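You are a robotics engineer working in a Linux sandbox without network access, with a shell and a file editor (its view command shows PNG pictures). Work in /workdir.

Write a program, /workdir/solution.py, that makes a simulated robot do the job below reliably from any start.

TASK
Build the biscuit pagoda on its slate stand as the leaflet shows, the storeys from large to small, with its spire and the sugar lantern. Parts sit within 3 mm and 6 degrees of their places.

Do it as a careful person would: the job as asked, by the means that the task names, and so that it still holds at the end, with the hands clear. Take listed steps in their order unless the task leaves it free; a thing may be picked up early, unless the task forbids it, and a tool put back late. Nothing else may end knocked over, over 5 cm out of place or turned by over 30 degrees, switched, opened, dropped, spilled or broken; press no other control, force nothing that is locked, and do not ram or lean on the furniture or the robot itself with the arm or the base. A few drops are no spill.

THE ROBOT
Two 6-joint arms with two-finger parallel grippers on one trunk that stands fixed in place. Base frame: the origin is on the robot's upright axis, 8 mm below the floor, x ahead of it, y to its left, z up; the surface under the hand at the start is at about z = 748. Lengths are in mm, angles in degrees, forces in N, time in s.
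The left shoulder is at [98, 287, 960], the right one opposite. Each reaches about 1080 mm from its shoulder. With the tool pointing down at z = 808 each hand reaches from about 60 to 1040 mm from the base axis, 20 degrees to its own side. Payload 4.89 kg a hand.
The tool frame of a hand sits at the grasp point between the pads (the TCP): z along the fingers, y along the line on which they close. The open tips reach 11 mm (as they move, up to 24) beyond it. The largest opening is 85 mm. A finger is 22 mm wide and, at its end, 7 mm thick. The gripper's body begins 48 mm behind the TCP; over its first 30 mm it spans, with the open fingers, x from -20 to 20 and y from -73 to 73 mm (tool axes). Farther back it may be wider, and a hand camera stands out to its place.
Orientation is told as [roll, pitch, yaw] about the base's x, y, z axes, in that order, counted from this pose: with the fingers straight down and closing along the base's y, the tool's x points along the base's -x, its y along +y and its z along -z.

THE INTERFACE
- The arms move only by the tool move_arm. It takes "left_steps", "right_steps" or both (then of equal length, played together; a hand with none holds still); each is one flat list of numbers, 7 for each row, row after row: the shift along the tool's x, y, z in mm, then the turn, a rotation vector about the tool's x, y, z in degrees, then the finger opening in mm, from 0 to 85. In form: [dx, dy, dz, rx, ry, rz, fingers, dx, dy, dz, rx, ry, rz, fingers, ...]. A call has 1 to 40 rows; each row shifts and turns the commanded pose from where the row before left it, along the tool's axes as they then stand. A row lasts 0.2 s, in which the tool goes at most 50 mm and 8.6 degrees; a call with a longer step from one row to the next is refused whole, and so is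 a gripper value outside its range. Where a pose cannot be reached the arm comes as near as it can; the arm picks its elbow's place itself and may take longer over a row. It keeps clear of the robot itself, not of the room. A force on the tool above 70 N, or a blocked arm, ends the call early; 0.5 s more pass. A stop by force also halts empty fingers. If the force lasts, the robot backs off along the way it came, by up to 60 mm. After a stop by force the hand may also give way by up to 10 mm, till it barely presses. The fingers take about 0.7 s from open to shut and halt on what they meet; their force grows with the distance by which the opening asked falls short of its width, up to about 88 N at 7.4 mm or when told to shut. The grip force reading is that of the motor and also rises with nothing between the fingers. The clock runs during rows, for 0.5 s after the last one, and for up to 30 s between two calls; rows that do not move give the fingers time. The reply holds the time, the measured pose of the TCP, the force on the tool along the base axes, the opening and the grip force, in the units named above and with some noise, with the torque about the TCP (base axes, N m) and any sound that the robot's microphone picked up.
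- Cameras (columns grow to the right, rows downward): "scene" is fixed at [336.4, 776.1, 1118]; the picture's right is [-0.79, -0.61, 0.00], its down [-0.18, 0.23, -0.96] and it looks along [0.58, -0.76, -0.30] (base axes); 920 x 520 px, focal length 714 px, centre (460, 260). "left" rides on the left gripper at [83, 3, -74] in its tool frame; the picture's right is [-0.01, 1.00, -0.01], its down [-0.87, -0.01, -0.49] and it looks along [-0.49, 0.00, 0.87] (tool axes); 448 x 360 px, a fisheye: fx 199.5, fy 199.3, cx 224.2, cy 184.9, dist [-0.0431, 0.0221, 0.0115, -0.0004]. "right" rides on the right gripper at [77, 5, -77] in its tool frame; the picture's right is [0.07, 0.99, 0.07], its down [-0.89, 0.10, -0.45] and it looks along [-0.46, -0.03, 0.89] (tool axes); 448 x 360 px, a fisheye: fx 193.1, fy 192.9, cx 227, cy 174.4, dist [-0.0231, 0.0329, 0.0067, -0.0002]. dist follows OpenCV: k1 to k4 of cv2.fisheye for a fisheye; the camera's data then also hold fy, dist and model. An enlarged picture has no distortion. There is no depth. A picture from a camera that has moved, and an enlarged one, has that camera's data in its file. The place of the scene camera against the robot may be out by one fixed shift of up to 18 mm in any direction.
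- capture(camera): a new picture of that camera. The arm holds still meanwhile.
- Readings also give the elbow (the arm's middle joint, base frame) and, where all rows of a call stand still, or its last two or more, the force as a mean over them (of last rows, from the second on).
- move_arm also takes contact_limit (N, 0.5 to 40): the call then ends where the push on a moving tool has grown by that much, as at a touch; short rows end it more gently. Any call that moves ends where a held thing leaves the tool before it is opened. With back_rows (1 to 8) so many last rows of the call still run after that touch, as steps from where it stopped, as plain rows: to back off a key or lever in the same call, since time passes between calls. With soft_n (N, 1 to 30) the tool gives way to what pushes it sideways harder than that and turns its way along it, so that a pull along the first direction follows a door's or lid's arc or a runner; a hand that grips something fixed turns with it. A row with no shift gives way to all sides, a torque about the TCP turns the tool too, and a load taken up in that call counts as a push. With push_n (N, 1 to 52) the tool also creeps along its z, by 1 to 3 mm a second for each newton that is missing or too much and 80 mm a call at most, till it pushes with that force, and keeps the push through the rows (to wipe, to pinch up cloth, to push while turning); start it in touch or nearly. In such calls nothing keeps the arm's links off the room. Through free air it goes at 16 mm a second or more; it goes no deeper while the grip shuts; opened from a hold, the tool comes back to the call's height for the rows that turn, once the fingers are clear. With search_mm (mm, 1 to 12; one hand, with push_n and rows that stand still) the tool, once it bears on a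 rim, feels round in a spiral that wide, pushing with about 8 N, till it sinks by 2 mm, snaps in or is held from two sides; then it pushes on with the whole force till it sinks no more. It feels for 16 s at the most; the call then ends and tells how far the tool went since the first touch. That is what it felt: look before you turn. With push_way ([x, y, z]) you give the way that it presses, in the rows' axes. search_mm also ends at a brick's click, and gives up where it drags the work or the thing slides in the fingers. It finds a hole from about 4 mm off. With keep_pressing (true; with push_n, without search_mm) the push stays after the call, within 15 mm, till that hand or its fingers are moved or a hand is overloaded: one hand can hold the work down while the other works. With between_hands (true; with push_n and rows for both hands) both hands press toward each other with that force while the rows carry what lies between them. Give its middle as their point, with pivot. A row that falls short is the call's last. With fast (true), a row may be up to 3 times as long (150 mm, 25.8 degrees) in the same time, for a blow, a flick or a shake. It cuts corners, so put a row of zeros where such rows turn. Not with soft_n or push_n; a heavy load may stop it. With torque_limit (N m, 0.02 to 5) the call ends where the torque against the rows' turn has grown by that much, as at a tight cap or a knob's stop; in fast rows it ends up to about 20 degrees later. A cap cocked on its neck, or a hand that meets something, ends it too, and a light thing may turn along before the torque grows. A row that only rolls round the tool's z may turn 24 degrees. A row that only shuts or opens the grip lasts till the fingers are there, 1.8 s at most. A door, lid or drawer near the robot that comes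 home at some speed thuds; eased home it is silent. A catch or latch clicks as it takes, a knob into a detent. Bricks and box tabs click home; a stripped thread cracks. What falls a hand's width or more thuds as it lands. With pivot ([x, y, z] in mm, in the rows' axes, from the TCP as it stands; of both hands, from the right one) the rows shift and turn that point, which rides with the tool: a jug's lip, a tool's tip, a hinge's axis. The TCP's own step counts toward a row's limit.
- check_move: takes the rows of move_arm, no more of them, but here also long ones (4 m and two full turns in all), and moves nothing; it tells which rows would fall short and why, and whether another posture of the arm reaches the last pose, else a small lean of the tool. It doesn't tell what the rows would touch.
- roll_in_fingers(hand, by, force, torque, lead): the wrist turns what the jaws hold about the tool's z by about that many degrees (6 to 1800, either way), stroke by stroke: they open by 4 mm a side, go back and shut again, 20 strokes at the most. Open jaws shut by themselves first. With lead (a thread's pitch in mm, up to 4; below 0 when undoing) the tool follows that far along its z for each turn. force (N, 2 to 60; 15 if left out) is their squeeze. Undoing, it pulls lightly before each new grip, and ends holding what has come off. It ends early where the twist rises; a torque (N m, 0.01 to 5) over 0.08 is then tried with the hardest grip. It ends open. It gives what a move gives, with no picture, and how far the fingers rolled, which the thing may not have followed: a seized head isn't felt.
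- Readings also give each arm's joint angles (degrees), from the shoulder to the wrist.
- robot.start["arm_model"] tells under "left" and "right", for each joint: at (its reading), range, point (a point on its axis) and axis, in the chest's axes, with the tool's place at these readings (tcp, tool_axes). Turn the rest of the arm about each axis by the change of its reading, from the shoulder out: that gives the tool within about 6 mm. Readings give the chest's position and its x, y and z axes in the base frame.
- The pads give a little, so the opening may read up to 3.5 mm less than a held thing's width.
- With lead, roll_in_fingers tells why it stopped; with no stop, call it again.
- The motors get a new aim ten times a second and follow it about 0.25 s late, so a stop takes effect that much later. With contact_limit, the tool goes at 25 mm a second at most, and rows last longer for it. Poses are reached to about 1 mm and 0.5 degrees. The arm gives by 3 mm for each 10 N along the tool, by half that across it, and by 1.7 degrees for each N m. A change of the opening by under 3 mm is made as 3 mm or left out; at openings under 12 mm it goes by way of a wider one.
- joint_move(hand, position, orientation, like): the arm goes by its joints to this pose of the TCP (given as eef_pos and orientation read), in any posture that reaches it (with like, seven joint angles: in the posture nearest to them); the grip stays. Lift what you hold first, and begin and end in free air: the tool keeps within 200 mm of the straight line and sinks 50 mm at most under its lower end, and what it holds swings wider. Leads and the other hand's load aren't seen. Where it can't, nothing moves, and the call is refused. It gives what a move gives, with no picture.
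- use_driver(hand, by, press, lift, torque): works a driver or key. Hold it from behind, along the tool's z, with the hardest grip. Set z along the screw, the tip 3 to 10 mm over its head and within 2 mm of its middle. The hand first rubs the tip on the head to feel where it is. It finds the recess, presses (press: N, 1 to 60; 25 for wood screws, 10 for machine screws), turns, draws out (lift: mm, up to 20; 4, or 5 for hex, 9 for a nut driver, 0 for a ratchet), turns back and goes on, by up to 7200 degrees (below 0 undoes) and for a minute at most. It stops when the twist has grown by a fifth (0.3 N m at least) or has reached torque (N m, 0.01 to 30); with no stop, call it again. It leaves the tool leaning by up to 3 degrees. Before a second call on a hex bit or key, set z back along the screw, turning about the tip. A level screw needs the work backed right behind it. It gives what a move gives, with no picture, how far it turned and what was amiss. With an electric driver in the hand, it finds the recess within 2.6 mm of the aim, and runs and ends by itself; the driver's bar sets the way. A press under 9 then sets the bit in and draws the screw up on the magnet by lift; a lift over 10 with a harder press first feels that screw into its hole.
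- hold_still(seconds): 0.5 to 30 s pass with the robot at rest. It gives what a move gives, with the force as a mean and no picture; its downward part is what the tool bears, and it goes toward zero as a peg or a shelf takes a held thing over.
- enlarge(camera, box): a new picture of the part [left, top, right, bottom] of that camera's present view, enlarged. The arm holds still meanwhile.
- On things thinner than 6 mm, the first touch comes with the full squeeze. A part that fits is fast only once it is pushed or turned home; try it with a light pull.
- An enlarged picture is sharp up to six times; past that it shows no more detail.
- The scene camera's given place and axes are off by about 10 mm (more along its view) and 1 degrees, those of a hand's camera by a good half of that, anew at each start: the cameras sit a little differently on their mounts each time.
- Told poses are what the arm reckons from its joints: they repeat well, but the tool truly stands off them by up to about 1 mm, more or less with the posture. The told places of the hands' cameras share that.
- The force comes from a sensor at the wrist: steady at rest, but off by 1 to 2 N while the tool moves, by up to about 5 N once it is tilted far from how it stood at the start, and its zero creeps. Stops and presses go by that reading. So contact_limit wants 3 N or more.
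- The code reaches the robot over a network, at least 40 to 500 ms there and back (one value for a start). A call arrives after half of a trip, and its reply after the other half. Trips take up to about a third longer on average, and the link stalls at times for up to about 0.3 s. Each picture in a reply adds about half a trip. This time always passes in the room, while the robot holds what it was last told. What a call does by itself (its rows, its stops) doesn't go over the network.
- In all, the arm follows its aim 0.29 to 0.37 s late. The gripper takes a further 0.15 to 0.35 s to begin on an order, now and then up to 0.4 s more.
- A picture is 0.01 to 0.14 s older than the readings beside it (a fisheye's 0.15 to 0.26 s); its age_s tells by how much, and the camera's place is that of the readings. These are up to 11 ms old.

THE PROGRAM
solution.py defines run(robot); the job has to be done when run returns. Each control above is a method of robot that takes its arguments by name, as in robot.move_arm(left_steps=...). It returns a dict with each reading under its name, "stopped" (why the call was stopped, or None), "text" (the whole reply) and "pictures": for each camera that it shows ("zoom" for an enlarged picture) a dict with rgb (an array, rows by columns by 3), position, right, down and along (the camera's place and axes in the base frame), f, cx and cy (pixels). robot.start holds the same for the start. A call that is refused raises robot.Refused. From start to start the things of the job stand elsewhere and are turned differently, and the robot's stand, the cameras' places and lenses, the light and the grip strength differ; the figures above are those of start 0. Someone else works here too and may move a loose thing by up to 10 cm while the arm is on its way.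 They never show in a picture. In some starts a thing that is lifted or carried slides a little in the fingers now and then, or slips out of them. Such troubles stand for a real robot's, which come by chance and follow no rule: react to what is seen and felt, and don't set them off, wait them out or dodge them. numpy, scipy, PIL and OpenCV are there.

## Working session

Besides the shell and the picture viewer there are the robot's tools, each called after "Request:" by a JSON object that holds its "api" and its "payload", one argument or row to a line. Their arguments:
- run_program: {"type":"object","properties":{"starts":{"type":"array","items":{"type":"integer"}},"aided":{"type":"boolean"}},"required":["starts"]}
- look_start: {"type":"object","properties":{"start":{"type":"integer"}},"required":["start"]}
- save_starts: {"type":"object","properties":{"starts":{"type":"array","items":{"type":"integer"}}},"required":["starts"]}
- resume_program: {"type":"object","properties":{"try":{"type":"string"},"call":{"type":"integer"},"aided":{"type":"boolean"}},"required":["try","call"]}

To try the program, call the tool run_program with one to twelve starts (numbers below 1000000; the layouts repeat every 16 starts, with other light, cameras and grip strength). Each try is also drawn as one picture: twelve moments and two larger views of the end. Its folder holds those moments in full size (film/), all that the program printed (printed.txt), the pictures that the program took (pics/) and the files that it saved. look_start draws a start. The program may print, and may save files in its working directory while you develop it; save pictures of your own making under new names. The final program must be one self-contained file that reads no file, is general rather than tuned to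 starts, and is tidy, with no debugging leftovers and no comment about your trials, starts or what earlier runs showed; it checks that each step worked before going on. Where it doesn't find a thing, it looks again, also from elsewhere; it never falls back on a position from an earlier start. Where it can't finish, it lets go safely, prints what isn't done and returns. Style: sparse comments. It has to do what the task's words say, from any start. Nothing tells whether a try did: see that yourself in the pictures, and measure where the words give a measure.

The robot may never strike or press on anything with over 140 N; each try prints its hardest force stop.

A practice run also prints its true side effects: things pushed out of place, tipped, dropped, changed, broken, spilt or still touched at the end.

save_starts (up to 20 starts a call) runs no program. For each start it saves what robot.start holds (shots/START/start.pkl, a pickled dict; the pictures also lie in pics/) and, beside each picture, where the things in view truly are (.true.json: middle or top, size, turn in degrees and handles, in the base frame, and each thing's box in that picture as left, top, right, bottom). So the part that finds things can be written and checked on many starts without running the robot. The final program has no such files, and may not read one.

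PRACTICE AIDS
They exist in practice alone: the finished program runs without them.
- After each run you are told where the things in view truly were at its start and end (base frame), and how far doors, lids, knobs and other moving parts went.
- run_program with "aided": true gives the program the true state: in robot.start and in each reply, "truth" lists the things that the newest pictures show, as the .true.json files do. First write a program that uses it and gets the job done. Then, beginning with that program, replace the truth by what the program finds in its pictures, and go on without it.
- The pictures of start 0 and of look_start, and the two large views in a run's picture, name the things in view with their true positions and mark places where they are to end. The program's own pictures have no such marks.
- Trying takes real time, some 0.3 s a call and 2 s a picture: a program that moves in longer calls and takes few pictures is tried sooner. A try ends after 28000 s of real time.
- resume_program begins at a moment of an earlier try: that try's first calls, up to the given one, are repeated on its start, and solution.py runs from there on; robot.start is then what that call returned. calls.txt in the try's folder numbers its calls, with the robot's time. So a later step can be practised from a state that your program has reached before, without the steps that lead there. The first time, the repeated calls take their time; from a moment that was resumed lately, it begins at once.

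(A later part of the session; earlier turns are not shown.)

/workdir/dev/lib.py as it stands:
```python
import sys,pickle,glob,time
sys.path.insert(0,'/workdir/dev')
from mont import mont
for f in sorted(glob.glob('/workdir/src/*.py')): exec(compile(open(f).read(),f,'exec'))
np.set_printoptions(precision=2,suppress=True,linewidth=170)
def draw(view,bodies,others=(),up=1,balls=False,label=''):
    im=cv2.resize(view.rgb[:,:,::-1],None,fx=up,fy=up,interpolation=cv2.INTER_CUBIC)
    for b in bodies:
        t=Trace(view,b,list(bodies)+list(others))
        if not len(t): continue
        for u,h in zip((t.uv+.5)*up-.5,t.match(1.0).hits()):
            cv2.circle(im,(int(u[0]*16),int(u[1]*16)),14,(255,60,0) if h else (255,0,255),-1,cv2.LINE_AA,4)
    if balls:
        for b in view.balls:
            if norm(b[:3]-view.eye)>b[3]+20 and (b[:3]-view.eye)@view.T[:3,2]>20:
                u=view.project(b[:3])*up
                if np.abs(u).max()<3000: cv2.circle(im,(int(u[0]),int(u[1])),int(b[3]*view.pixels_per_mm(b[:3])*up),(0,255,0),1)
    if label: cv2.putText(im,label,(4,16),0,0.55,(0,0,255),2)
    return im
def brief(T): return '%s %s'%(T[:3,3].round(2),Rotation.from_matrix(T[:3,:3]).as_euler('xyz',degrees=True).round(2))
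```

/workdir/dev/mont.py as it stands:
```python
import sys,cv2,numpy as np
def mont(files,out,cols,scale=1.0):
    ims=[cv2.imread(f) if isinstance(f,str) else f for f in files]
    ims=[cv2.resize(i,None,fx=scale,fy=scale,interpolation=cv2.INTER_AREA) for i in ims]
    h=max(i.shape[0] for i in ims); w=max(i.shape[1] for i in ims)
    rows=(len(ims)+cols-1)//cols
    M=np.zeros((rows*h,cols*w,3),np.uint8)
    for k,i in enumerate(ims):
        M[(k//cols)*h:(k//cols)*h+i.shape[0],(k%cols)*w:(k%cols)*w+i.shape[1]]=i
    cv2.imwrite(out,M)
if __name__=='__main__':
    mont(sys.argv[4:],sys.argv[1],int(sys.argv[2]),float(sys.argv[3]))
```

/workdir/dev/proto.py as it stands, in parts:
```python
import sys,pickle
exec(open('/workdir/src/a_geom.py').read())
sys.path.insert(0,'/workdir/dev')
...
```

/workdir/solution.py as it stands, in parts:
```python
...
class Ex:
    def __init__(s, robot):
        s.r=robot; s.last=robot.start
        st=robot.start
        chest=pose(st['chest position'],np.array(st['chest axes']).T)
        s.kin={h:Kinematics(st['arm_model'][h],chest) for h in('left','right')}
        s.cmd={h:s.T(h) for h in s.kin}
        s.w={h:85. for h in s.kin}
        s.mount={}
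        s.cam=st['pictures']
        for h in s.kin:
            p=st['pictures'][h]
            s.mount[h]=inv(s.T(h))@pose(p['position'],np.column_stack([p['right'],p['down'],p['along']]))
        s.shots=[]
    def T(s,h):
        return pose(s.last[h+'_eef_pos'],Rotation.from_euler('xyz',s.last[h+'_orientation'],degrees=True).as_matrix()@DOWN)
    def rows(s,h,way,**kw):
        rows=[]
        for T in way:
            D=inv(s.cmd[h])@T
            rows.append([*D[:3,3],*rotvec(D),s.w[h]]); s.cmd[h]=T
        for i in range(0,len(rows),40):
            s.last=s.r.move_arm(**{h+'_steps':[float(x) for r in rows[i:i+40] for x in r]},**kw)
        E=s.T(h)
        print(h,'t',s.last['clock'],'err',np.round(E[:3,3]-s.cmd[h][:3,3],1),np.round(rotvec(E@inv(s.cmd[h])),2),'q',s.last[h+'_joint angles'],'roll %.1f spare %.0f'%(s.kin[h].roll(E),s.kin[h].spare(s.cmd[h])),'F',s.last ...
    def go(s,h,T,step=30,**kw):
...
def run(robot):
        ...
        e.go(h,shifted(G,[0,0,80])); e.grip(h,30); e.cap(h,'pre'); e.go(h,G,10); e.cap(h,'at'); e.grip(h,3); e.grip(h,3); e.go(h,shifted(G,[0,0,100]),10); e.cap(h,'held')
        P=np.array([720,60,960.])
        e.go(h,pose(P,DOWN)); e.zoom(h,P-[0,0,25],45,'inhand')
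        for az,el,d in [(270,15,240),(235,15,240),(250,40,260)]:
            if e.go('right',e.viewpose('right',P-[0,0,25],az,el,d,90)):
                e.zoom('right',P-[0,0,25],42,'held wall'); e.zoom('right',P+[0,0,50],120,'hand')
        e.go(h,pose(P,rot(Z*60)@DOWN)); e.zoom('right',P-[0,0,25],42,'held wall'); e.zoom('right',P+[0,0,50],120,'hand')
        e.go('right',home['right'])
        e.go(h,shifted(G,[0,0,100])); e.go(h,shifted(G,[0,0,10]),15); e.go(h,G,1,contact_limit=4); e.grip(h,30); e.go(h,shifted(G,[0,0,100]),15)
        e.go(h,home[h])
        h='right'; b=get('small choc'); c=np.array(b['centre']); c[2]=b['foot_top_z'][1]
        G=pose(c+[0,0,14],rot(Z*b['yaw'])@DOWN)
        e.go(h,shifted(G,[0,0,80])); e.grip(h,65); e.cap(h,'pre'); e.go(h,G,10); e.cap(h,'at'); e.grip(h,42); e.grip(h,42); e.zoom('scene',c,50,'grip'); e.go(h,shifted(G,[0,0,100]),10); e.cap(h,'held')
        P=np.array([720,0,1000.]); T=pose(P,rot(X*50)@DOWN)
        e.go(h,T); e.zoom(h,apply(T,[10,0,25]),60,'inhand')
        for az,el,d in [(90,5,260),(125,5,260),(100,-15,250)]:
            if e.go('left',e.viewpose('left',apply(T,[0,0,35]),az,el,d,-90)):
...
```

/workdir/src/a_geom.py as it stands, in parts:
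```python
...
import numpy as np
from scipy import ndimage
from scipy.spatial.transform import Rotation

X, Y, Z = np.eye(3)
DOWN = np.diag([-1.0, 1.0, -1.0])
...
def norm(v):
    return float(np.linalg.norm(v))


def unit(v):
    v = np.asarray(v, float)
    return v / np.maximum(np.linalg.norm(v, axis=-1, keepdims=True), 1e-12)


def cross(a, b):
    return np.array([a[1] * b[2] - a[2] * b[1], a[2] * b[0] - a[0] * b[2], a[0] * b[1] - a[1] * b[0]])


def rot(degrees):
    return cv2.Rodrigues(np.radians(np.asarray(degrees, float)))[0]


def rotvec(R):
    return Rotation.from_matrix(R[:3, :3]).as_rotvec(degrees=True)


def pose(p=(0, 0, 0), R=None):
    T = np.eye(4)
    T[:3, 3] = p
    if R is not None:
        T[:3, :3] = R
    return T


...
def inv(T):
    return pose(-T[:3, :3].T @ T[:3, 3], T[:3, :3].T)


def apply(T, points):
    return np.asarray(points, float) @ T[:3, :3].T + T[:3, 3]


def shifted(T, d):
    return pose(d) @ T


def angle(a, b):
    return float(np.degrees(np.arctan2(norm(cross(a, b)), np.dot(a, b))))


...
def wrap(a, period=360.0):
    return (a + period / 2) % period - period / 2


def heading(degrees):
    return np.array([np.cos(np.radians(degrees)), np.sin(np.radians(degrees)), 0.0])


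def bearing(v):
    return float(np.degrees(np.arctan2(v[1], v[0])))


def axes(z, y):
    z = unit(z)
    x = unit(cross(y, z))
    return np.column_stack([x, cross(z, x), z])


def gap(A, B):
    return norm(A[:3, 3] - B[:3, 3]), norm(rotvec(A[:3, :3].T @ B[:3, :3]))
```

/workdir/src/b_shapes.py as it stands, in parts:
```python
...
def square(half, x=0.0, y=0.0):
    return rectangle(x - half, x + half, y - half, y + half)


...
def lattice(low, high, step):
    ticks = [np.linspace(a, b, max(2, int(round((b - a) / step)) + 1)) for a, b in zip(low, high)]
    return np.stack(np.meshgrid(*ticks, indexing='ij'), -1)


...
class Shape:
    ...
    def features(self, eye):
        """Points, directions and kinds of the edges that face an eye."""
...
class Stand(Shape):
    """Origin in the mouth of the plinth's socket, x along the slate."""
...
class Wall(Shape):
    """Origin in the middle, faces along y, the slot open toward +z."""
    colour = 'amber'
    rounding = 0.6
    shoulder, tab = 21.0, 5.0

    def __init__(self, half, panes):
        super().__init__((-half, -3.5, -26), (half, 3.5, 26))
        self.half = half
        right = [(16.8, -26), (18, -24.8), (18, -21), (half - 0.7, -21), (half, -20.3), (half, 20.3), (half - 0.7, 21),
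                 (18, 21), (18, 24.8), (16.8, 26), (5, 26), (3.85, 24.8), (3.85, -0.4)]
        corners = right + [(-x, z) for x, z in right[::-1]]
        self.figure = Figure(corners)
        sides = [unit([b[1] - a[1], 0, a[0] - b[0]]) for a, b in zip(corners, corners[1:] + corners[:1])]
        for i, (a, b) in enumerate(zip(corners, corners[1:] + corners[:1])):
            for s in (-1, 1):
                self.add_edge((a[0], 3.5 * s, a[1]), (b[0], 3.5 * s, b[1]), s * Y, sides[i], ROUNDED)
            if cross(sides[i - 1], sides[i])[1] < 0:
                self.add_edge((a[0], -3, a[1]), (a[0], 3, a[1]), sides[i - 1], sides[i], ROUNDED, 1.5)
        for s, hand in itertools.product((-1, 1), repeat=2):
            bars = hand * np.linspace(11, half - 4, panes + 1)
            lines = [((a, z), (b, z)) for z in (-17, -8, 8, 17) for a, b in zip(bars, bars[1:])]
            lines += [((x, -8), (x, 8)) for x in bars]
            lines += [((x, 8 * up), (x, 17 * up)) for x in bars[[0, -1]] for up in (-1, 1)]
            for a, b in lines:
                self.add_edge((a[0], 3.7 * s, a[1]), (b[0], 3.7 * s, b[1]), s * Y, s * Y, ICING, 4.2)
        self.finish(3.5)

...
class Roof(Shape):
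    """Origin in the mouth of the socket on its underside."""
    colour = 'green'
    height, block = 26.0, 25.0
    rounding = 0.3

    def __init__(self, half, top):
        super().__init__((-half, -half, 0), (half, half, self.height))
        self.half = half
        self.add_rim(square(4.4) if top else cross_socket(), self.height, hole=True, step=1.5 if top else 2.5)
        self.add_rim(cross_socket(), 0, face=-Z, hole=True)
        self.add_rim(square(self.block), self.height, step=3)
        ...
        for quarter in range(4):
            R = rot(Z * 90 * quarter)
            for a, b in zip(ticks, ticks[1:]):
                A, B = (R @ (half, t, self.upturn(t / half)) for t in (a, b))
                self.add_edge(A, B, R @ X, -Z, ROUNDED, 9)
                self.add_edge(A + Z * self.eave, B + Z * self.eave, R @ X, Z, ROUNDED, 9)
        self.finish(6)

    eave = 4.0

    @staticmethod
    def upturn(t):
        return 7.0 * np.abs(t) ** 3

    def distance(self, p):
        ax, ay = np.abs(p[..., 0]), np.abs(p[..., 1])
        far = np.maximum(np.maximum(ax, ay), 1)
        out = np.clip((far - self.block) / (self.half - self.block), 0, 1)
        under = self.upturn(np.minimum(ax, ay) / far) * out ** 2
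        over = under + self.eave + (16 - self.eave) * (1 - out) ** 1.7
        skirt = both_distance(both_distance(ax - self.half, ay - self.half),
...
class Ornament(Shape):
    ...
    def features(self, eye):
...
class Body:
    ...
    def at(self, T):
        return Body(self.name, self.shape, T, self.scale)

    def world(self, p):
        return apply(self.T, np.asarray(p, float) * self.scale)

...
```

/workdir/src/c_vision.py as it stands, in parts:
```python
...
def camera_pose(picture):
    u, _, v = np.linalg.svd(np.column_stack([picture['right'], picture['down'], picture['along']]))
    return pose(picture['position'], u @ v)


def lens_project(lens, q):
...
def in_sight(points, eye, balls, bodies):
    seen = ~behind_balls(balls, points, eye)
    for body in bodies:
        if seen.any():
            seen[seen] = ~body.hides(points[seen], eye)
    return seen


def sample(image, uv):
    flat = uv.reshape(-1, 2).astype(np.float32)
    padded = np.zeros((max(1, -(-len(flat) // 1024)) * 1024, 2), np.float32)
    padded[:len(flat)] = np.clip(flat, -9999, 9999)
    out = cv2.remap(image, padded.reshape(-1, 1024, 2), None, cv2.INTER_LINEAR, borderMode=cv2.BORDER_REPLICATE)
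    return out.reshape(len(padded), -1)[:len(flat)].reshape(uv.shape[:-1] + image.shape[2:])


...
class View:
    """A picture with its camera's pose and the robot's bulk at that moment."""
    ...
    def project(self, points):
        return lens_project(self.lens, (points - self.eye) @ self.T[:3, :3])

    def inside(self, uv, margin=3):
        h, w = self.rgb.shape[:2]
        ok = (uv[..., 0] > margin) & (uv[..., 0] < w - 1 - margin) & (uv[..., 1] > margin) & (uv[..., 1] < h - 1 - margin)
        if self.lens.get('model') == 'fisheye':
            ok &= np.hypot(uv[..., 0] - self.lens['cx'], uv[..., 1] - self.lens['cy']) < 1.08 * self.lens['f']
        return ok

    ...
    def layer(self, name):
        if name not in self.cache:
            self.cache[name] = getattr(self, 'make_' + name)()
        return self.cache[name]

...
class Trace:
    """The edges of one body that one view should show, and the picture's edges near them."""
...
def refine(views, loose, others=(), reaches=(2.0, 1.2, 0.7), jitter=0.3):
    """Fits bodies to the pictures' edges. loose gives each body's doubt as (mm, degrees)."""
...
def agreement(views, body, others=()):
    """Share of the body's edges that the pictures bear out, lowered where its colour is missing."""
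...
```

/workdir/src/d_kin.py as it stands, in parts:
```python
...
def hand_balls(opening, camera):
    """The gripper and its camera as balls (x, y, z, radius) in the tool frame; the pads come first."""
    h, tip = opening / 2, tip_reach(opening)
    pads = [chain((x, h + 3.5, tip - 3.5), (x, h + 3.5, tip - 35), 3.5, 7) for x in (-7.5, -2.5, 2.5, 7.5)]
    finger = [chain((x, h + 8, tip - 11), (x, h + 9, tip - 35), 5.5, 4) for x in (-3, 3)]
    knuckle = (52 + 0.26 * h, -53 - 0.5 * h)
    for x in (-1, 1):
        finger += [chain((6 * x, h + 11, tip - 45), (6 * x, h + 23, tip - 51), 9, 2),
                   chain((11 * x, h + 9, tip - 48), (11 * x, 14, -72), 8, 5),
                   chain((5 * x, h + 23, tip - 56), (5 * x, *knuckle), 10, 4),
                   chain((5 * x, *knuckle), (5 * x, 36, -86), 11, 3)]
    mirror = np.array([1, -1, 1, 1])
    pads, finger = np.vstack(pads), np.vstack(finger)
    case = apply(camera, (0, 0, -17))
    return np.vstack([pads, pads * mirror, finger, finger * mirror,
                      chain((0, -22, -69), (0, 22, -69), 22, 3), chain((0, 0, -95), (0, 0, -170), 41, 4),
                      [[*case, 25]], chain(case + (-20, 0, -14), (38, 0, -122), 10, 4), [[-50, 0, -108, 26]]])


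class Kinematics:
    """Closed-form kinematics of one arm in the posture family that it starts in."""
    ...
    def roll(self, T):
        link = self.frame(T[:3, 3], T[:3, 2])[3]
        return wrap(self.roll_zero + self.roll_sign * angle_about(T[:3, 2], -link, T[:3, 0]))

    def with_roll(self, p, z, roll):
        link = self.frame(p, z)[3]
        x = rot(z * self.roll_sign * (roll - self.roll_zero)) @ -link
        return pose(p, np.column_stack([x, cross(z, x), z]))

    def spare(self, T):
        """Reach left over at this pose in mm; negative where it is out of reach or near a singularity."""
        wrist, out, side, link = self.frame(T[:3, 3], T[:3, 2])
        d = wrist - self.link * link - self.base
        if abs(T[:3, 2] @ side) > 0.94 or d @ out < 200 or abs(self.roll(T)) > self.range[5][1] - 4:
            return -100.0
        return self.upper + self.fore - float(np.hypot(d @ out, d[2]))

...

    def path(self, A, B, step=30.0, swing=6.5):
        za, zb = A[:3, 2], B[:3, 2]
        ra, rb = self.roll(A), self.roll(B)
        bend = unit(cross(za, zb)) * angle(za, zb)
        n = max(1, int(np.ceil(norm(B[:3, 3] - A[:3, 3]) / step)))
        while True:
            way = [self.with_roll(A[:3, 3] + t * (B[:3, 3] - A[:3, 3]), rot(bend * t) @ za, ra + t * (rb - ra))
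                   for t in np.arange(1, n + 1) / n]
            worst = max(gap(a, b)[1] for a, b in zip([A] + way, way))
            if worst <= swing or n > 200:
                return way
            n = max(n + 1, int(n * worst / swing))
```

View /workdir/pics/m1.png

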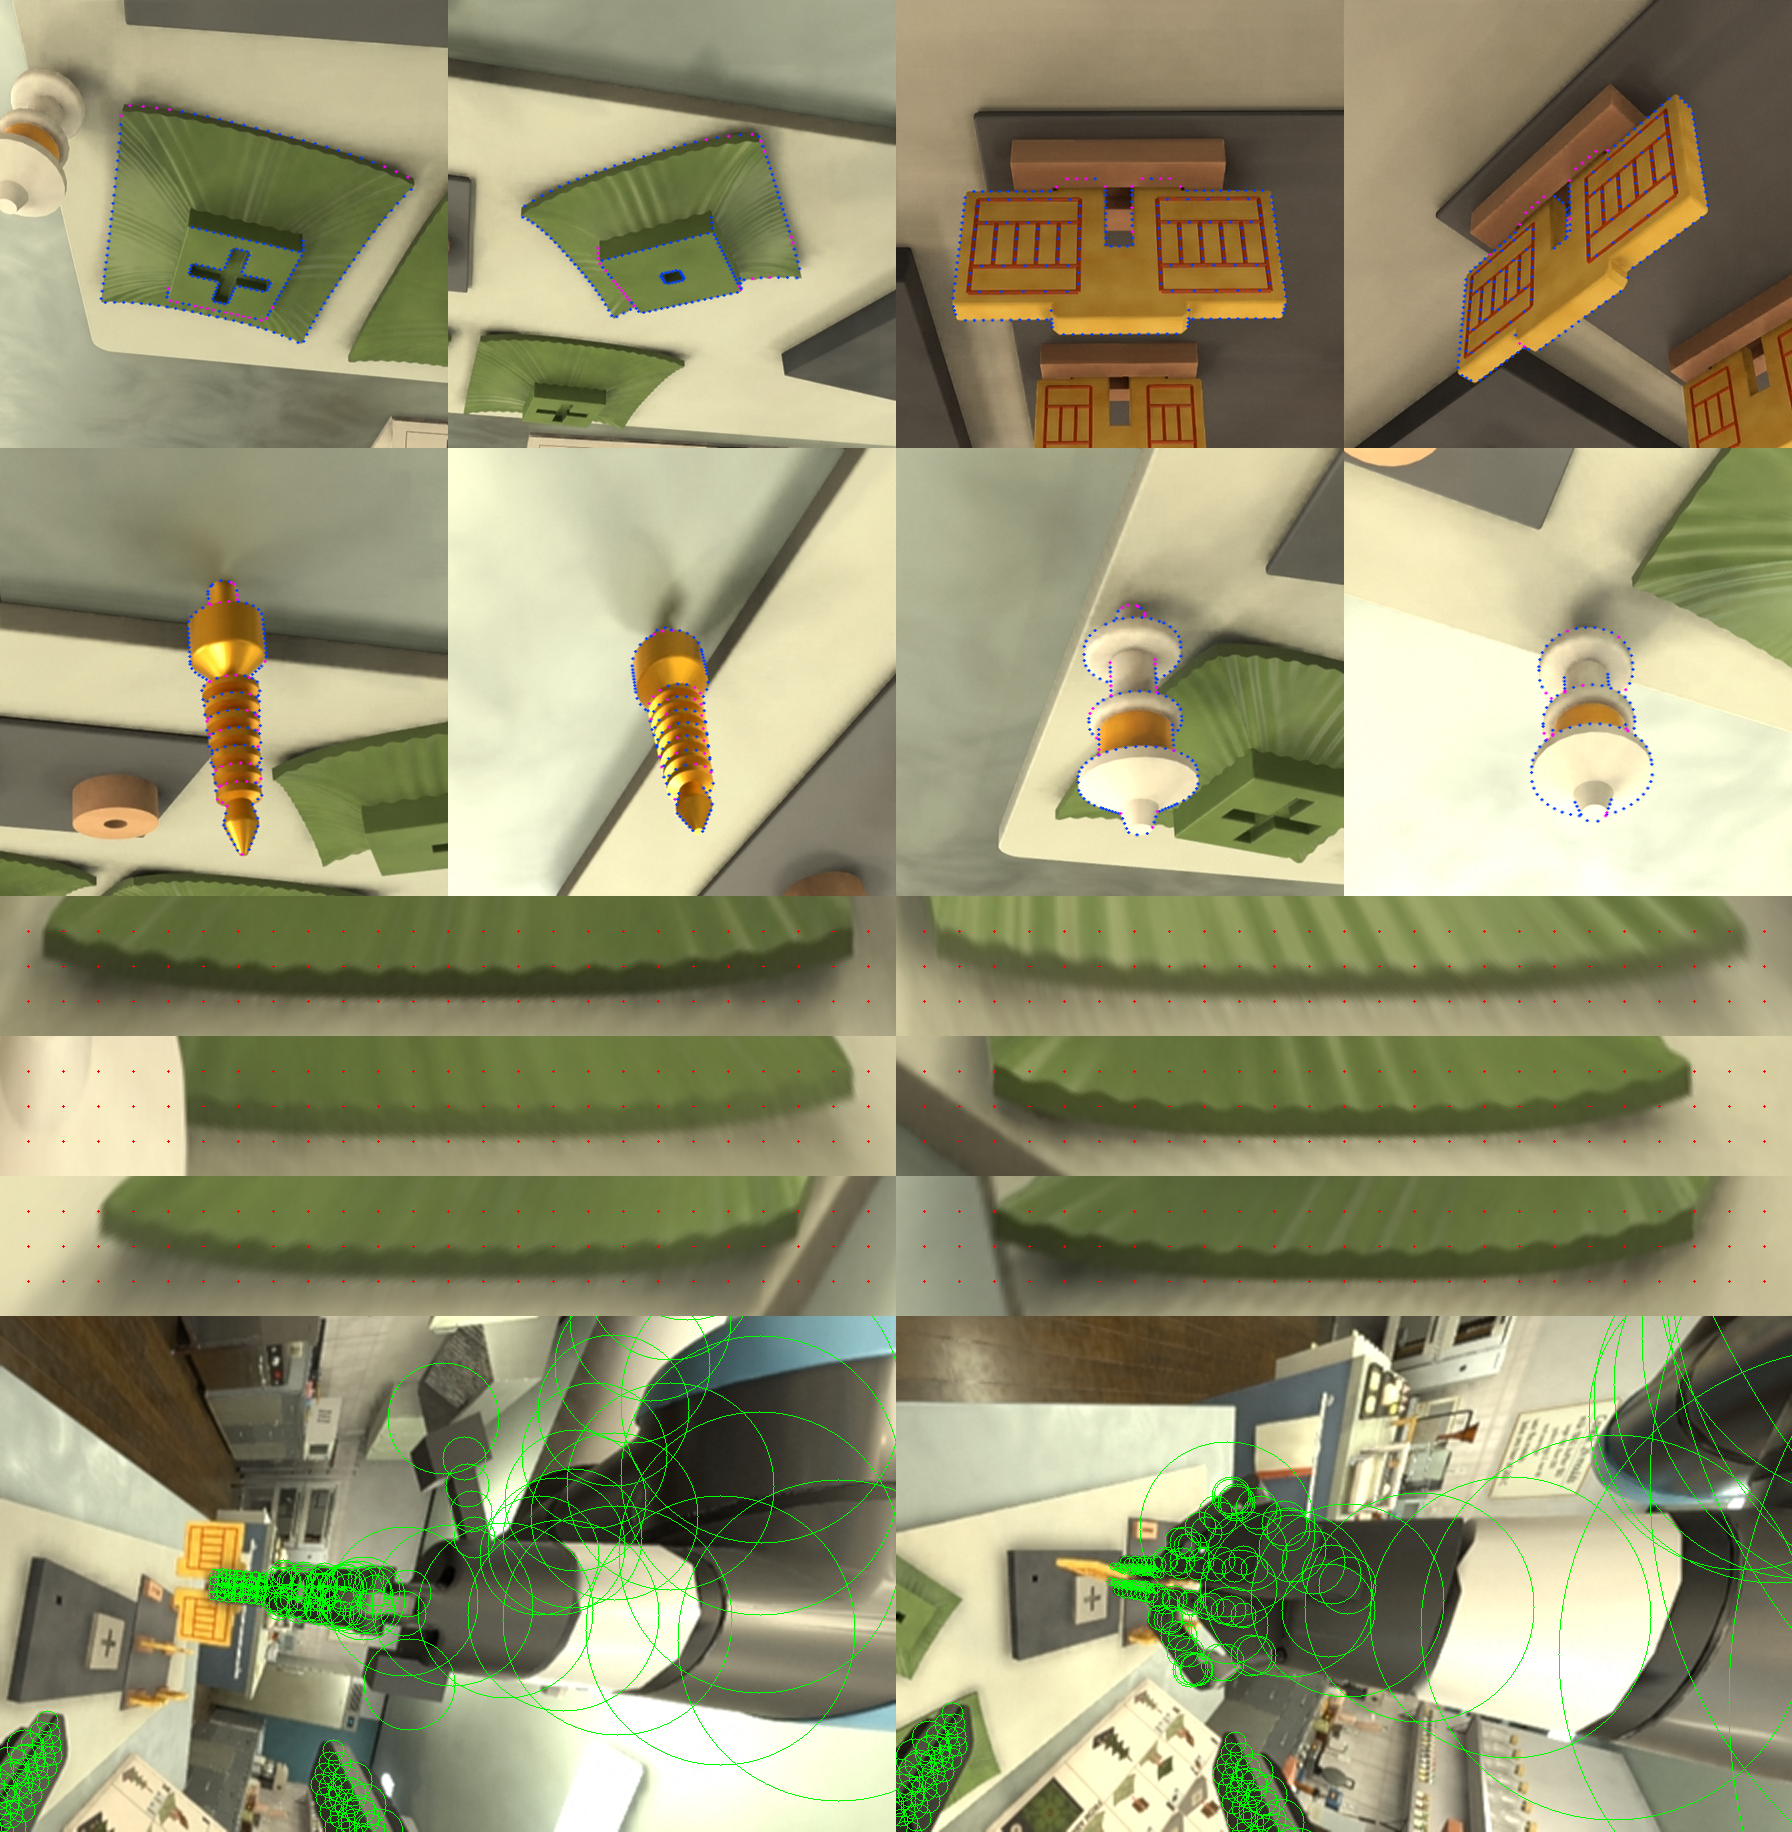

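```bash
cd /workdir; python3 - <<'E'
s=open('src/b_shapes.py').read()
s=s.replace('''    eave = 4.0

    @staticmethod
    def upturn(t):
        return 7.0 * np.abs(t) ** 3''','''    @staticmethod
    def upturn(t):
        return 0.6 + 6.0 * np.abs(t) ** 2.8''').replace("height, block = 26.0, 25.0","height, block, eave = 26.0, 25.0, 3.8")
s=s.replace('''    """Origin in the middle, faces along y, the slot open toward +z."""''','''    """Origin in the middle, faces along y; the slot opens upward (1) or downward (-1)."""''')
s=s.replace("def __init__(self, half, panes):","def __init__(self, half, panes, slot):").replace('''        self.half = half
        right =''','''        self.half, self.slot = half, slot
        right =''').replace("corners = right + [(-x, z) for x, z in right[::-1]]","corners = [(x * slot, z * slot) for x, z in right + [(-x, z) for x, z in right[::-1]]]")
open('src/b_shapes.py','w').write(s)
s=open('src/d_kin.py').read()
s=s.replace("case = apply(camera, (0, 0, -17))","case = apply(camera, (0, 0, -13))").replace("[[*case, 25]]","[[*case, 28]]")
old=s[s.index("    def path(self"):]
new='''    def between(self, A, B, shares):
        """Poses along the straight line from A to B, rolling the last joint the way that its range allows."""
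        za, zb = A[:3, 2], B[:3, 2]
        ra, rb = self.roll(A), self.roll(B)
        bend = unit(cross(za, zb)) * angle(za, zb)
        return [self.with_roll(A[:3, 3] + t * (B[:3, 3] - A[:3, 3]), rot(bend * t) @ za, ra + t * (rb - ra)) for t in shares]

    def path(self, A, B, step=30.0, swing=7.0, ease=True):
        count = max(1, int(np.ceil(norm(B[:3, 3] - A[:3, 3]) / step)))
        while True:
            pace = np.r_[0.15, 0.5, np.ones(count - 1), 0.5, 0.15] if ease else np.ones(count)
            way = self.between(A, B, np.cumsum(pace) / pace.sum())
            worst = max(gap(a, b)[1] for a, b in zip([A] + way, way))
            if worst <= swing or count > 300:
                return way
            count = max(count + 1, int(count * worst / swing))


'''
open('src/d_kin.py','w').write(s.replace(old,new))
s=open('src/a_geom.py').read()
s=s.replace("    return norm(A[:3, 3] - B[:3, 3]), norm(rotvec(A[:3, :3].T @ B[:3, :3]))",'''    """Distance and angle between two poses."""
    chord = min(1.0, norm(A[:3, :3] - B[:3, :3]) / np.sqrt(8))
    return norm(A[:3, 3] - B[:3, 3]), float(np.degrees(2 * np.arcsin(chord)))''')
s=s.replace("from scipy import ndimage\n","from scipy import ndimage\nfrom scipy.optimize import least_squares\nfrom scipy.sparse.csgraph import dijkstra\n")
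open('src/a_geom.py','w').write(s)
E
cat > src/e_cell.py <<'E'
class Setback(Exception):
    """A step didn't work; it is taken up again after a fresh look."""


class Arm:
    def __init__(self, side, start):
        self.side = side
        self.kin = Kinematics(start['arm_model'][side], pose(start['chest position'], np.array(start['chest axes']).T))
        self.bias, self.mount, self.white = np.zeros(3), np.eye(4), np.ones(3)
        self.held, self.hold = None, None
        self.opening = 85.0
        self.read(start)
        picture = start['pictures'][side]
        self.lens = {k: v for k, v in picture.items() if k != 'rgb'}
        self.picture_size = np.array(picture['rgb'].shape[1::-1])
        self.told_camera = inv(self.T) @ camera_pose(picture)

    @property
    def camera(self):
        return self.told_camera @ self.mount

    def read(self, reply):
        R = Rotation.from_euler('xyz', reply[self.side + '_orientation'], degrees=True).as_matrix() @ DOWN
        self.T = pose(np.array(reply[self.side + '_eef_pos']) + self.bias, R)
        self.width = float(np.clip(reply[self.side + '_width'], 0, 85))
        self.squeeze = reply[self.side + '_finger_force']
        self.force = np.array(reply[self.side + '_ft_force'])
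        if self.held:
            self.held.T = self.T @ self.hold

    def balls(self, way, opening=None):
        hand = hand_balls(self.width if opening is None else opening, self.told_camera)
        return np.array([np.vstack([np.c_[apply(T, hand[:, :3]), hand[:, 3]], self.kin.balls(T)]) for T in way])


class Cell:
    """Moves the arms clear of everything known and takes the pictures."""
    TABLE = 748.0

    def __init__(self, robot):
        self.robot = robot
        self.arms = [Arm(side, robot.start) for side in ('left', 'right')]
        self.bodies = []
        self.board = self.TABLE + 12
        self.clutter = 85.0
        self.back = 1000.0

    def other(self, arm):
        return self.arms[1 - self.arms.index(arm)]

    def nearest_arms(self, point):
        return sorted(self.arms, key=lambda a: norm(a.kin.base - point))

    def known(self, *without):
        names = {b.name for b in without if b}
        return [b for b in self.bodies if b.T is not None and b.name not in names]

    # -- clearance

    def room(self, arm, way, opening=None, without=None, load=None, floor=None):
        """Least clearance of the arm and its load at each pose; negative where a pose is out of reach."""
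        if min(arm.kin.spare(T) for T in way) < 3:
            return np.full(len(way), -99.0)
        balls = arm.balls(way, opening)
        bulky = balls[..., 3] > 6
        height = balls[..., 2] - balls[..., 3] - self.board
        level = self.clutter if floor is None else np.where(bulky, 8.0, floor - self.board)
        behind = np.where(bulky, self.back + 0.45 * height - balls[..., 0] - balls[..., 3], 99)
        room = np.minimum(height - level, behind).min(1)
        if load:
            body, hold = load
            skin = apply(hold, body.shape.skin[::1 + len(body.shape.skin) // 150] * body.scale)
            carried = np.array([np.c_[apply(T, skin), np.zeros(len(skin))] for T in way])
            room = np.minimum(room, carried[..., 2].min(1) - self.board - self.clutter)
            balls = np.concatenate([balls, carried], 1)
        for body in self.known(without, arm.held):
            near = np.linalg.norm(balls[..., :3] - body.middle, axis=2) < balls[..., 3] + body.radius + 25
            if near.any():
                clear = np.full(near.shape, 99.0)
                clear[near] = body.distance(balls[near][:, :3]) - balls[near][:, 3] - 3 * (balls[near][:, 3] > 6)
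                room = np.minimum(room, clear.min(1))
        return room

    def apart(self, arm, way):
        other = self.other(arm)
        mine, its = arm.balls(way), other.balls([other.T])[0]
        keep = (its[:, 3] > 12) | (np.arange(len(its)) % 4 == 0)
        mine, its = mine[:, keep].reshape(-1, 4), its[keep]
        return float((cdist(mine[:, :3], its[:, :3]) - mine[:, 3:] - its[:, 3]).min())

    def route(self, arm, goal):
        """Corners of a clear way to the goal, or None."""
        start, kin = arm.T, arm.kin
        load = (arm.held, arm.hold) if arm.held else None
        ends = [min(3.0, self.room(arm, [T], load=load)[0] - 1) for T in (start, goal)]
        apart = min(30.0, self.apart(arm, [start, goal]) - 3)

        def free(way):
            need = np.minimum(*(end + 0.2 * np.array([sum(gap(T, E)) for T in way]) for end, E in zip(ends, (start, goal))))
            return (self.room(arm, way, load=load) > np.minimum(need, 18)).all() and self.apart(arm, way) > apart

        nodes = []
        for T, E in ((start, goal), (goal, start)):
            inward = unit((kin.base - T[:3, 3]) * (1, 1, 0))
            level = Z * (E[2, 3] - T[2, 3])
            nodes += [shifted(T, d) for d in (25 * Z, 70 * Z, 160 * Z, level + 25 * Z, -60 * T[:3, 2], -130 * T[:3, 2],
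                                              30 * inward + 50 * Z, 130 * inward + 20 * Z, 200 * inward + 100 * Z)]
        rng = np.random.default_rng(1)
        nodes += [shifted(T, rng.uniform((-260, -140, -20), (60, 140, 220))) for T in kin.between(start, goal, rng.uniform(size=30))]
        nodes = [start, goal] + ([] if free(kin.path(start, goal, 20)) else [T for T in nodes if free([T])])
        if len(nodes) == 2:
            return [goal] if free(kin.path(start, goal, 20)) else None
        marks = np.array([[*T[:3, 3], *(90 * T[:3, 2]), 1.2 * kin.roll(T)] for T in nodes])
        cost = cdist(marks, marks) + 40
        checked = set()
        for _ in range(150):
            before = dijkstra(cost, directed=False, indices=0, return_predecessors=True)[1]
            if before[1] < 0:
                break
            order = [1]
            while order[0]:
                order.insert(0, before[order[0]])
            for i, j in zip(order, order[1:]):
                if (i, j) not in checked and not free(kin.path(nodes[i], nodes[j], 20)):
                    cost[i, j] = cost[j, i] = 0
                    break
                checked.add((i, j))
            else:
                return [nodes[i] for i in order[1:]]
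        return None

    # -- motion

    def read(self, reply):
        for arm in self.arms:
            if arm.side + '_eef_pos' in reply:
                arm.read(reply)

    def play(self, arm, way, **options):
        """Drives the tool through these poses; returns why it stopped early, or None."""
        steps = [inv(a) @ b for a, b in zip([arm.T] + way, way)]
        rows = [[*D[:3, 3], *rotvec(D), arm.opening] for D in steps]
        for i in range(0, len(rows), 40):
            reply = self.robot.move_arm(**{arm.side + '_steps': [float(x) for row in rows[i:i + 40] for x in row]}, **options)
            self.read(reply)
            if reply['stopped']:
                return reply['stopped']
        return None

    def wait(self, seconds=0.6):
        self.read(self.robot.hold_still(seconds=seconds))

    def set_fingers(self, arm, opening):
        arm.opening = float(np.clip(opening, 0, 85))
        self.play(arm, [arm.T] * 3)

    def slide(self, arm, goal, step=10.0, limit=None):
        way = arm.kin.path(arm.T, goal, step, ease=not limit)
        return self.play(arm, way, **({'contact_limit': limit} if limit else {}))

    def settle(self, arm, goal, point=None, within=(0.25, 0.35)):
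        """Works off the arm's own tracking error, as judged at a point that rides with the tool."""
        mark = np.zeros(3) if point is None else apply(inv(arm.T), point)
        for _ in range(6):
            if norm(apply(arm.T, mark) - apply(goal, mark)) < within[0] and gap(arm.T, goal)[1] < within[1]:
                return
            self.play(arm, arm.kin.path(arm.T, goal, 2.0, 1.0, ease=False) + [goal] * 2)

    def travel(self, arm, goal, make_room=True):
        for _ in range(3):
            corners = self.route(arm, goal) if self.apart(arm, [goal]) > 25 else None
            if corners is None and make_room and not self.other(arm).held:
                self.park(self.other(arm))
                corners = self.route(arm, goal)
            if corners is None:
                raise Setback('no clear way for the %s arm' % arm.side)
            way = []
            for a, b in zip([arm.T] + corners, corners):
                way += arm.kin.path(a, b, 30.0 if arm.held else 40.0)
            stopped = self.play(arm, way)
            if stopped and arm.held:
                raise Setback(stopped)
            if not stopped and np.all(np.less(gap(arm.T, goal), (5, 2))):
                return
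        raise Setback('the %s arm did not arrive' % arm.side)

    def park(self, arm):
        home = pose((520, arm.kin.base[1], self.board + 250), DOWN)
        if sum(gap(arm.T, home)) > 20:
            self.travel(arm, home, make_room=False)

    # -- pictures

    def view_of(self, arm, picture):
        balls = np.vstack([a.balls([a.T])[0] for a in self.arms])
        return View(picture, shifted(camera_pose(picture), arm.bias) @ arm.mount, balls, arm.white)

    def capture(self, arm):
        return self.view_of(arm, self.robot.capture(camera=arm.side)['pictures'][arm.side])

    def zoom(self, arm, centre, radius):
        q = apply(inv(arm.T @ arm.camera), centre)
        if q[2] < 0.45 * norm(q):
            return self.capture(arm)
        half = np.clip(radius * norm(q) / q[2] ** 2, 0.17, 0.8)
        uv = lens_project(arm.lens, np.array([(*corner, 1) for corner in square(half, *(q[:2] / q[2]))]))
        low = np.maximum([uv[[0, 3], 0].max(), uv[[0, 1], 1].max()], 0)
        high = np.minimum([uv[[1, 2], 0].min(), uv[[2, 3], 1].min()], arm.picture_size)
        if (high - low).min() < 16:
            return self.capture(arm)
        box = [int(round(x)) for x in (*low, *high)]
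        return self.view_of(arm, self.robot.enlarge(camera=arm.side, box=box)['pictures']['zoom'])

    def eye_pose(self, arm, centre, azimuth, elevation, distance, spin=0.0):
        """Tool pose from which the camera sees the centre from that direction, past the fingers."""
        toward = -rot(heading(azimuth - 90) * elevation) @ heading(azimuth)
        R = axes(toward, heading(azimuth - 90)) @ rot(Z * spin) @ rot(Y * 15)
        return pose(centre - toward * distance - R @ arm.camera[:3, 3], R)

    def viewpoint(self, arm, centre, subjects, elevation, distance, taken=(), facing=None):
        """A clear pose that shows the subjects well, from another direction than the eyes already taken."""
        home = bearing(arm.kin.base - centre)
        options = []
        for swing, rise, more, spin in itertools.product(range(-90, 91, 15), (0, -10, 12, 25), (0, 60, 130, 220), (0, -45, 45)):
            T = self.eye_pose(arm, centre, home + swing, elevation + rise, distance + more, spin)
            eye = apply(T, arm.camera[:3, 3])
            cost = abs(swing) / 300 + abs(rise) / 60 + more / 300 + abs(spin) / 200 + sum(gap(arm.T, T)) / 2000
            cost += sum(max(0, 55 - angle(eye - centre, e - centre)) / 25 for e in taken)
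            if facing is not None:
                cost += 2 * max(0, 0.6 - abs(unit(eye - centre) @ facing))
            options.append((cost, T, eye))
        best, tried = (np.inf, None), 0
        for cost, T, eye in sorted(options, key=lambda o: o[0]):
            if cost > best[0] or tried > 30:
                break
            if arm.kin.spare(T) < 15 or self.room(arm, [T])[0] < 22 or self.apart(arm, [T]) < 45:
                continue
            tried += 1
            balls = np.vstack([arm.balls([T])[0], self.other(arm).balls([self.other(arm).T])[0]])
            for body in subjects:
                points = body.world(body.shape.features(body.local(eye))[0][::4])
                cost += 2.5 * (1 - in_sight(points, eye, balls, self.known(body)).mean()) / len(subjects)
            best = min(best, (cost, T), key=lambda o: o[0])
        return best[1]

    def look(self, arm, centre, radius, subjects, count=2, elevation=45, distance=220, facing=None, taken=()):
        views = []
        for _ in range(count):
            T = self.viewpoint(arm, centre, subjects, elevation, distance, [*taken, *(v.eye for v in views)], facing)
            if T is None:
                raise Setback('no viewpoint for the %s arm' % arm.side)
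            if sum(gap(arm.T, T)) > 30:
                self.travel(arm, T)
                self.wait()
            views.append(self.zoom(arm, centre, radius))
        return views


E
sed -i 's/^from scipy.spatial.transform/from scipy.spatial.distance import cdist\nfrom scipy.spatial.transform/' src/a_geom.py
cat > src/f_find.py <<'E'
# ---------------------------------------------------------------- finding things

WORK_LOW, WORK_HIGH = np.array([540.0, -660.0]), np.array([1140.0, 760.0])


def stand_guesses(view, level, scale, count=4, cell=2.0):
    """Likely poses of the stand, by matching its plan against the picture as seen from above."""
    plan = lattice(WORK_LOW - 60, WORK_HIGH + 60, cell)
    uv = view.project(np.dstack([plan, np.full(plan.shape[:2], level - 4)]))
    grey = np.log(sample(view.layer('smooth'), uv).mean(2) + 10)
    grey[~view.inside(uv)] = np.median(grey[view.inside(uv)])
    patch = lattice((-130, -130), (130, 130), cell)
    found = []
    for yaw in range(0, 360, 5):
        x, y = np.moveaxis(patch @ rot(Z * yaw)[:2, :2] / scale + (25, 0), 2, 0)
        edge = np.maximum(np.abs(x - 25) - 105, np.abs(y) - 70)
        rim, plinth = (edge > 2) & (edge < 12), np.maximum(np.abs(x), np.abs(y)) < 34
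        slate = (edge < 0) & ~plinth
        scores = [cv2.matchTemplate(grey, (m / m.sum()).astype(np.float32), cv2.TM_CCORR) for m in (rim, plinth, slate)]
        mottle = cv2.matchTemplate(grey * grey, (slate / slate.sum()).astype(np.float32), cv2.TM_CCORR) - scores[2] ** 2
        score = np.minimum(scores[0], scores[1]) + 0.3 * scores[0] - 1.3 * scores[2] - np.sqrt(np.abs(mottle))
        i, j = np.unravel_index(score.argmax(), score.shape)
        middle = np.r_[plan[i + len(patch) // 2, j + len(patch) // 2], level]
        found.append((score[i, j], pose(middle - 25 * scale * heading(yaw), rot(Z * yaw))))
    guesses = []
    for _, T in sorted(found, key=lambda f: -f[0]):
        if all(gap(T, G)[0] > 30 or gap(T, G)[1] > 20 for G in guesses):
            guesses.append(T)
    return guesses[:count]


def solve_mount(shots, stand, known_scale):
    """Camera mount, stand pose and kit scale that best explain where the stand's edges were seen."""
    def unpack(x):
        return pose(x[:3], rot(x[3:6])), stand.T @ pose(x[6:9], rot(x[9:12])), stand.scale + x[12] / 100

    def misfit(x):
        mount, T, scale = unpack(x)
        parts = [x[:13] / (8, 8, 8, 1, 1, 1, 50, 50, 50, 1, 1, 20, 0.03 if known_scale else 4), x[13:] / 0.2]
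        for (lens, local, uv), shift in zip(shots, x[13:].reshape(-1, 3)):
            camera = shifted(camera_pose(lens), shift) @ mount
            parts.append((lens_project(lens, apply(inv(camera) @ T, local * scale)) - uv).ravel() / 0.4)
        return np.concatenate(parts)

    result = least_squares(misfit, np.zeros(13 + 3 * len(shots)), method='lm')
    return (*unpack(result.x), float(np.sqrt(np.mean(result.fun ** 2))))


class Finder(Cell):
    """Calibrates the hand cameras on the stand and keeps track of where the parts are."""

    def __init__(self, robot):
        super().__init__(robot)
        self.stand = Body('slate stand', Stand(), scale=0.96)
        self.bodies.append(self.stand)
        self.placed = []

    def overview(self, arm, x, y):
        for back in (0, 60, 120, 200):
            T = self.eye_pose(arm, np.array([x - back, y, self.board]), 180, 68, 310)
            if arm.kin.spare(T) > 10 and self.room(arm, [T])[0] > 25:
                self.travel(arm, T)
                break
        self.wait()
        return self.capture(arm)

    def find_stand(self, arm):
        sign = np.sign(arm.kin.base[1])
        for x, y in ((830, 120), (780, -60), (800, 300), (700, 100)):
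            view = self.overview(arm, x, y * sign)
            fits = []
            for T in stand_guesses(view, self.board + 24 * self.stand.scale, self.stand.scale):
                trial = self.stand.at(T)
                fits.append((track([view], trial, (5, 5, 8, 0.7, 0.7, 3)), trial.T))
            quality, T = max(fits, key=lambda f: f[0])
            if quality > 0.55:
                self.stand.T = T
                return
        raise Setback('the slate stand is not to be seen')

    def calibration_shots(self, arm, stand, known_scale):
        shots, whites, error = [], [], np.inf
        for swing, elevation, distance, spin in ((0, 60, 330, 0), (0, 65, 215, 0), (-50, 52, 240, 0), (-20, 55, 240, -80),
                                                 (0, 38, 260, 0), (50, 52, 240, 0), (20, 55, 240, 80), (0, 60, 260, 140)):
            centre = stand.world((12, 0, 0))
            poses = [self.eye_pose(arm, centre, bearing(arm.kin.base - centre) + swing * share, elevation - drop, distance + more, spin)
                     for more, share, drop in itertools.product((0, 40, 90), (1, 0.7), (0, 8, 16))]
            T = next((T for T in poses if arm.kin.spare(T) > 15 and self.room(arm, [T])[0] > 15), None)
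            if T is None:
                continue
            self.travel(arm, T)
            self.wait(0.8)
            view = self.zoom(arm, centre, 95)
            seen = stand.at(stand.T)
            track([view], seen, (9, 9, 9, 1.5, 1.5, 2))
            refine([view], {seen: (20, 10)}, jitter=0.01)
            if agreement([view], seen) < 0.6:
                continue
            trace = Trace(view, seen, [])
            shots.append((view.lens, trace.local[::5], trace.uv[::5]))
            arm.mount, stand.T, stand.scale, error = solve_mount(shots, stand.at(stand.T), known_scale or len(shots) < 4)
            around = view.project(seen.world(lattice((-120, -105, -24), (170, 105, -24), 10).reshape(-1, 3)))
            colours = sample(view.layer('smooth'), around[view.inside(around)])
            whites += [c / c[1] for c in colours[colours[:, 1] > np.percentile(colours[:, 1], 75)] if c.max() < 250]
        if whites:
            arm.white = np.median(whites, axis=0)
        return len(shots) >= 6 and error < 1.0

    def calibrate(self):
        first, second = self.arms
        for _ in range(4):
            self.park(second)
            self.find_stand(first)
            if not self.calibration_shots(first, self.stand, False):
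                continue
            self.board = self.stand.world((0, 0, -24))[2]
            self.park(first)
            twin = self.stand.at(self.stand.T)
            if self.calibration_shots(second, twin, True) and np.all(np.less(gap(twin.T, self.stand.T), (3.5, 0.8))):
                second.bias = self.stand.T[:3, 3] - twin.T[:3, 3]
                second.T = shifted(second.T, second.bias)
                return
        raise Setback('the cameras could not be calibrated on the stand')

    def survey(self, arm):
        self.park(self.other(arm))
        sign = np.sign(arm.kin.base[1])
        stops = [(900, 90), (730, 260), (900, 420), (730, 540)]
        return [self.overview(arm, x, 30 + y * sign) for x, y in stops]


E
cat > dev/wrap.py <<'E'
# ---- dev wrapper
import pickle as _pk, time as _time, traceback as _tb
np.set_printoptions(precision=2,suppress=True,linewidth=200)
class Spy:
    def __init__(s,r,n=0): s.r=r; s.n=n; s.start=r.start; s.Refused=r.Refused; s.clock=0; s.truth=r.start.get('truth')
    def __getattr__(s,name):
        if name.startswith('__'): raise AttributeError(name)
        f=getattr(s.r,name)
        def g(**kw):
            s.n+=1
            try: rep=f(**kw)
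            except s.r.Refused as e:
                log('REFUSED',name,e); raise
            s.clock=rep.get('clock',s.clock)
            if rep.get('truth'): s.truth=rep['truth']
            for p in rep.get('pictures',{}).values(): p['call']=s.n; p['truth']=rep.get('truth')
            if name=='move_arm':
                h='left' if 'left_steps' in kw else 'right'
                extra=[l for l in rep['text'].split('\n') if not l.startswith(('clock','left_','right_','chest'))]
                log(' mv',h[0],len(kw[h+'_steps'])//7,kw.get('contact_limit',''),rep[h+'_eef_pos'],rep[h+'_orientation'],'F',rep[h+'_ft_force'],'w',round(kw[h+'_steps'][-1],1),rep[h+'_width'],rep[h+'_finger_force'],rep['stopped'] or '',extra or '')
            return rep
        return g
SPY=[None]; REC=[]; VIEWS={}; DEPTH=[0]; LOG=[]
def log(*a): LOG.append('[%d %.0f] '%(SPY[0].n,SPY[0].clock)+' '.join(str(x) for x in a))
def brief(T): return 'None' if T is None else '%s %s'%(T[:3,3].round(2),Rotation.from_matrix(T[:3,:3]).as_euler('xyz',degrees=True).round(2))
def _bs(bs): return [(b.name,b.T.copy(),b.scale) for b in bs]
_vi=View.__init__
def _vinit(s,*a,**k):
    _vi(s,*a,**k); VIEWS[s.lens.get('call')]=(s.lens,s.T,s.balls.astype(np.float32),s.white)
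View.__init__=_vinit
def _wrap_track(f):
    def g(views,body,doubt,others=(),*a,**k):
        before=_bs([body]); DEPTH[0]+=1
        try: q=f(views,body,doubt,others,*a,**k)
        finally: DEPTH[0]-=1
        if not DEPTH[0]:
            REC.append(dict(kind='track',views=[v.lens['call'] for v in views],before=before,after=_bs([body]),others=_bs(others),doubt=doubt))
            log('R%d track'%(len(REC)-1),body.name,REC[-1]['views'],'q %.2f'%q,brief(body.T),'moved %.2f %.2f'%gap(before[0][1],body.T))
        return q
    return g
def _wrap_refine(f):
    def g(views,loose,others=(),*a,**k):
        before=_bs(loose); f(views,loose,others,*a,**k)
        if not DEPTH[0] and len(views)>1:
            REC.append(dict(kind='refine',views=[v.lens['call'] for v in views],before=before,after=_bs(loose),others=_bs(others),loose=list(loose.values()),shifts=[v.shift for v in views],kw=k))
            log('R%d refine'%(len(REC)-1),REC[-1]['views'],'; '.join('%s %.2f %.2f'%(b.name,*gap(x[1],b.T)) for b,x in zip(loose,before)),'shifts',*[v.shift for v in views])
    return g
track=_wrap_track(track); refine=_wrap_refine(refine)
def _trace(cls,name,quiet=False):
    f=getattr(cls,name)
    def show(x):
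        if isinstance(x,Body): return x.name
        if isinstance(x,Arm): return x.side
        if isinstance(x,np.ndarray) and x.shape==(4,4): return brief(x)
        if isinstance(x,View): return 'v%s'%x.lens.get('call')
        if isinstance(x,(list,tuple)): return '('+', '.join(show(y) for y in x[:8])+')'
        if isinstance(x,float): return '%.2f'%x
        return str(x)[:80].replace('\n','')
    def g(s,*a,**k):
        log('>',name,*[show(x) for x in a]); t=_time.process_time(); DEPTH[0]+=quiet
        try: r=f(s,*a,**k)
        except Setback as e:
            log('!! SETBACK in',name,e); raise
        finally: DEPTH[0]-=quiet
        log('<',name,show(r),'cpu %.1f'%(_time.process_time()-t)); return r
    setattr(cls,name,g)
_sm=solve_mount
def solve_mount(*a):
    r=_sm(*a); log('mount',brief(r[0]),'stand',brief(r[1]),'s %.4f err %.2f'%r[2:]); return r
def dump():
    _pk.dump(dict(rec=REC,views=VIEWS),open('rec.pkl','wb')); open('log.txt','w').write('\n'.join(LOG)+'\n')
E
cat > dev/run_survey.py <<'E'
for n in ('find_stand','calibration_shots','survey'): _trace(Finder,n)
def run(robot):
    SPY[0]=Spy(robot)
    try:
        f=Finder(SPY[0]); f.calibrate()
        v=f.survey(f.arms[1])+f.survey(f.arms[0])
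        _pk.dump(dict(views=[x.lens['call'] for x in v],stand=f.stand.T,scale=f.stand.scale,board=f.board),open('survey.pkl','wb'))
        print('ok',f.arms[1].bias,f.stand.scale,[a.white for a in f.arms],'cpu',_time.process_time())
    finally: dump()
E
cat src/*.py dev/wrap.py dev/run_survey.py > solution.py; python3 -c "import solution"
```

```text
(no output)
```

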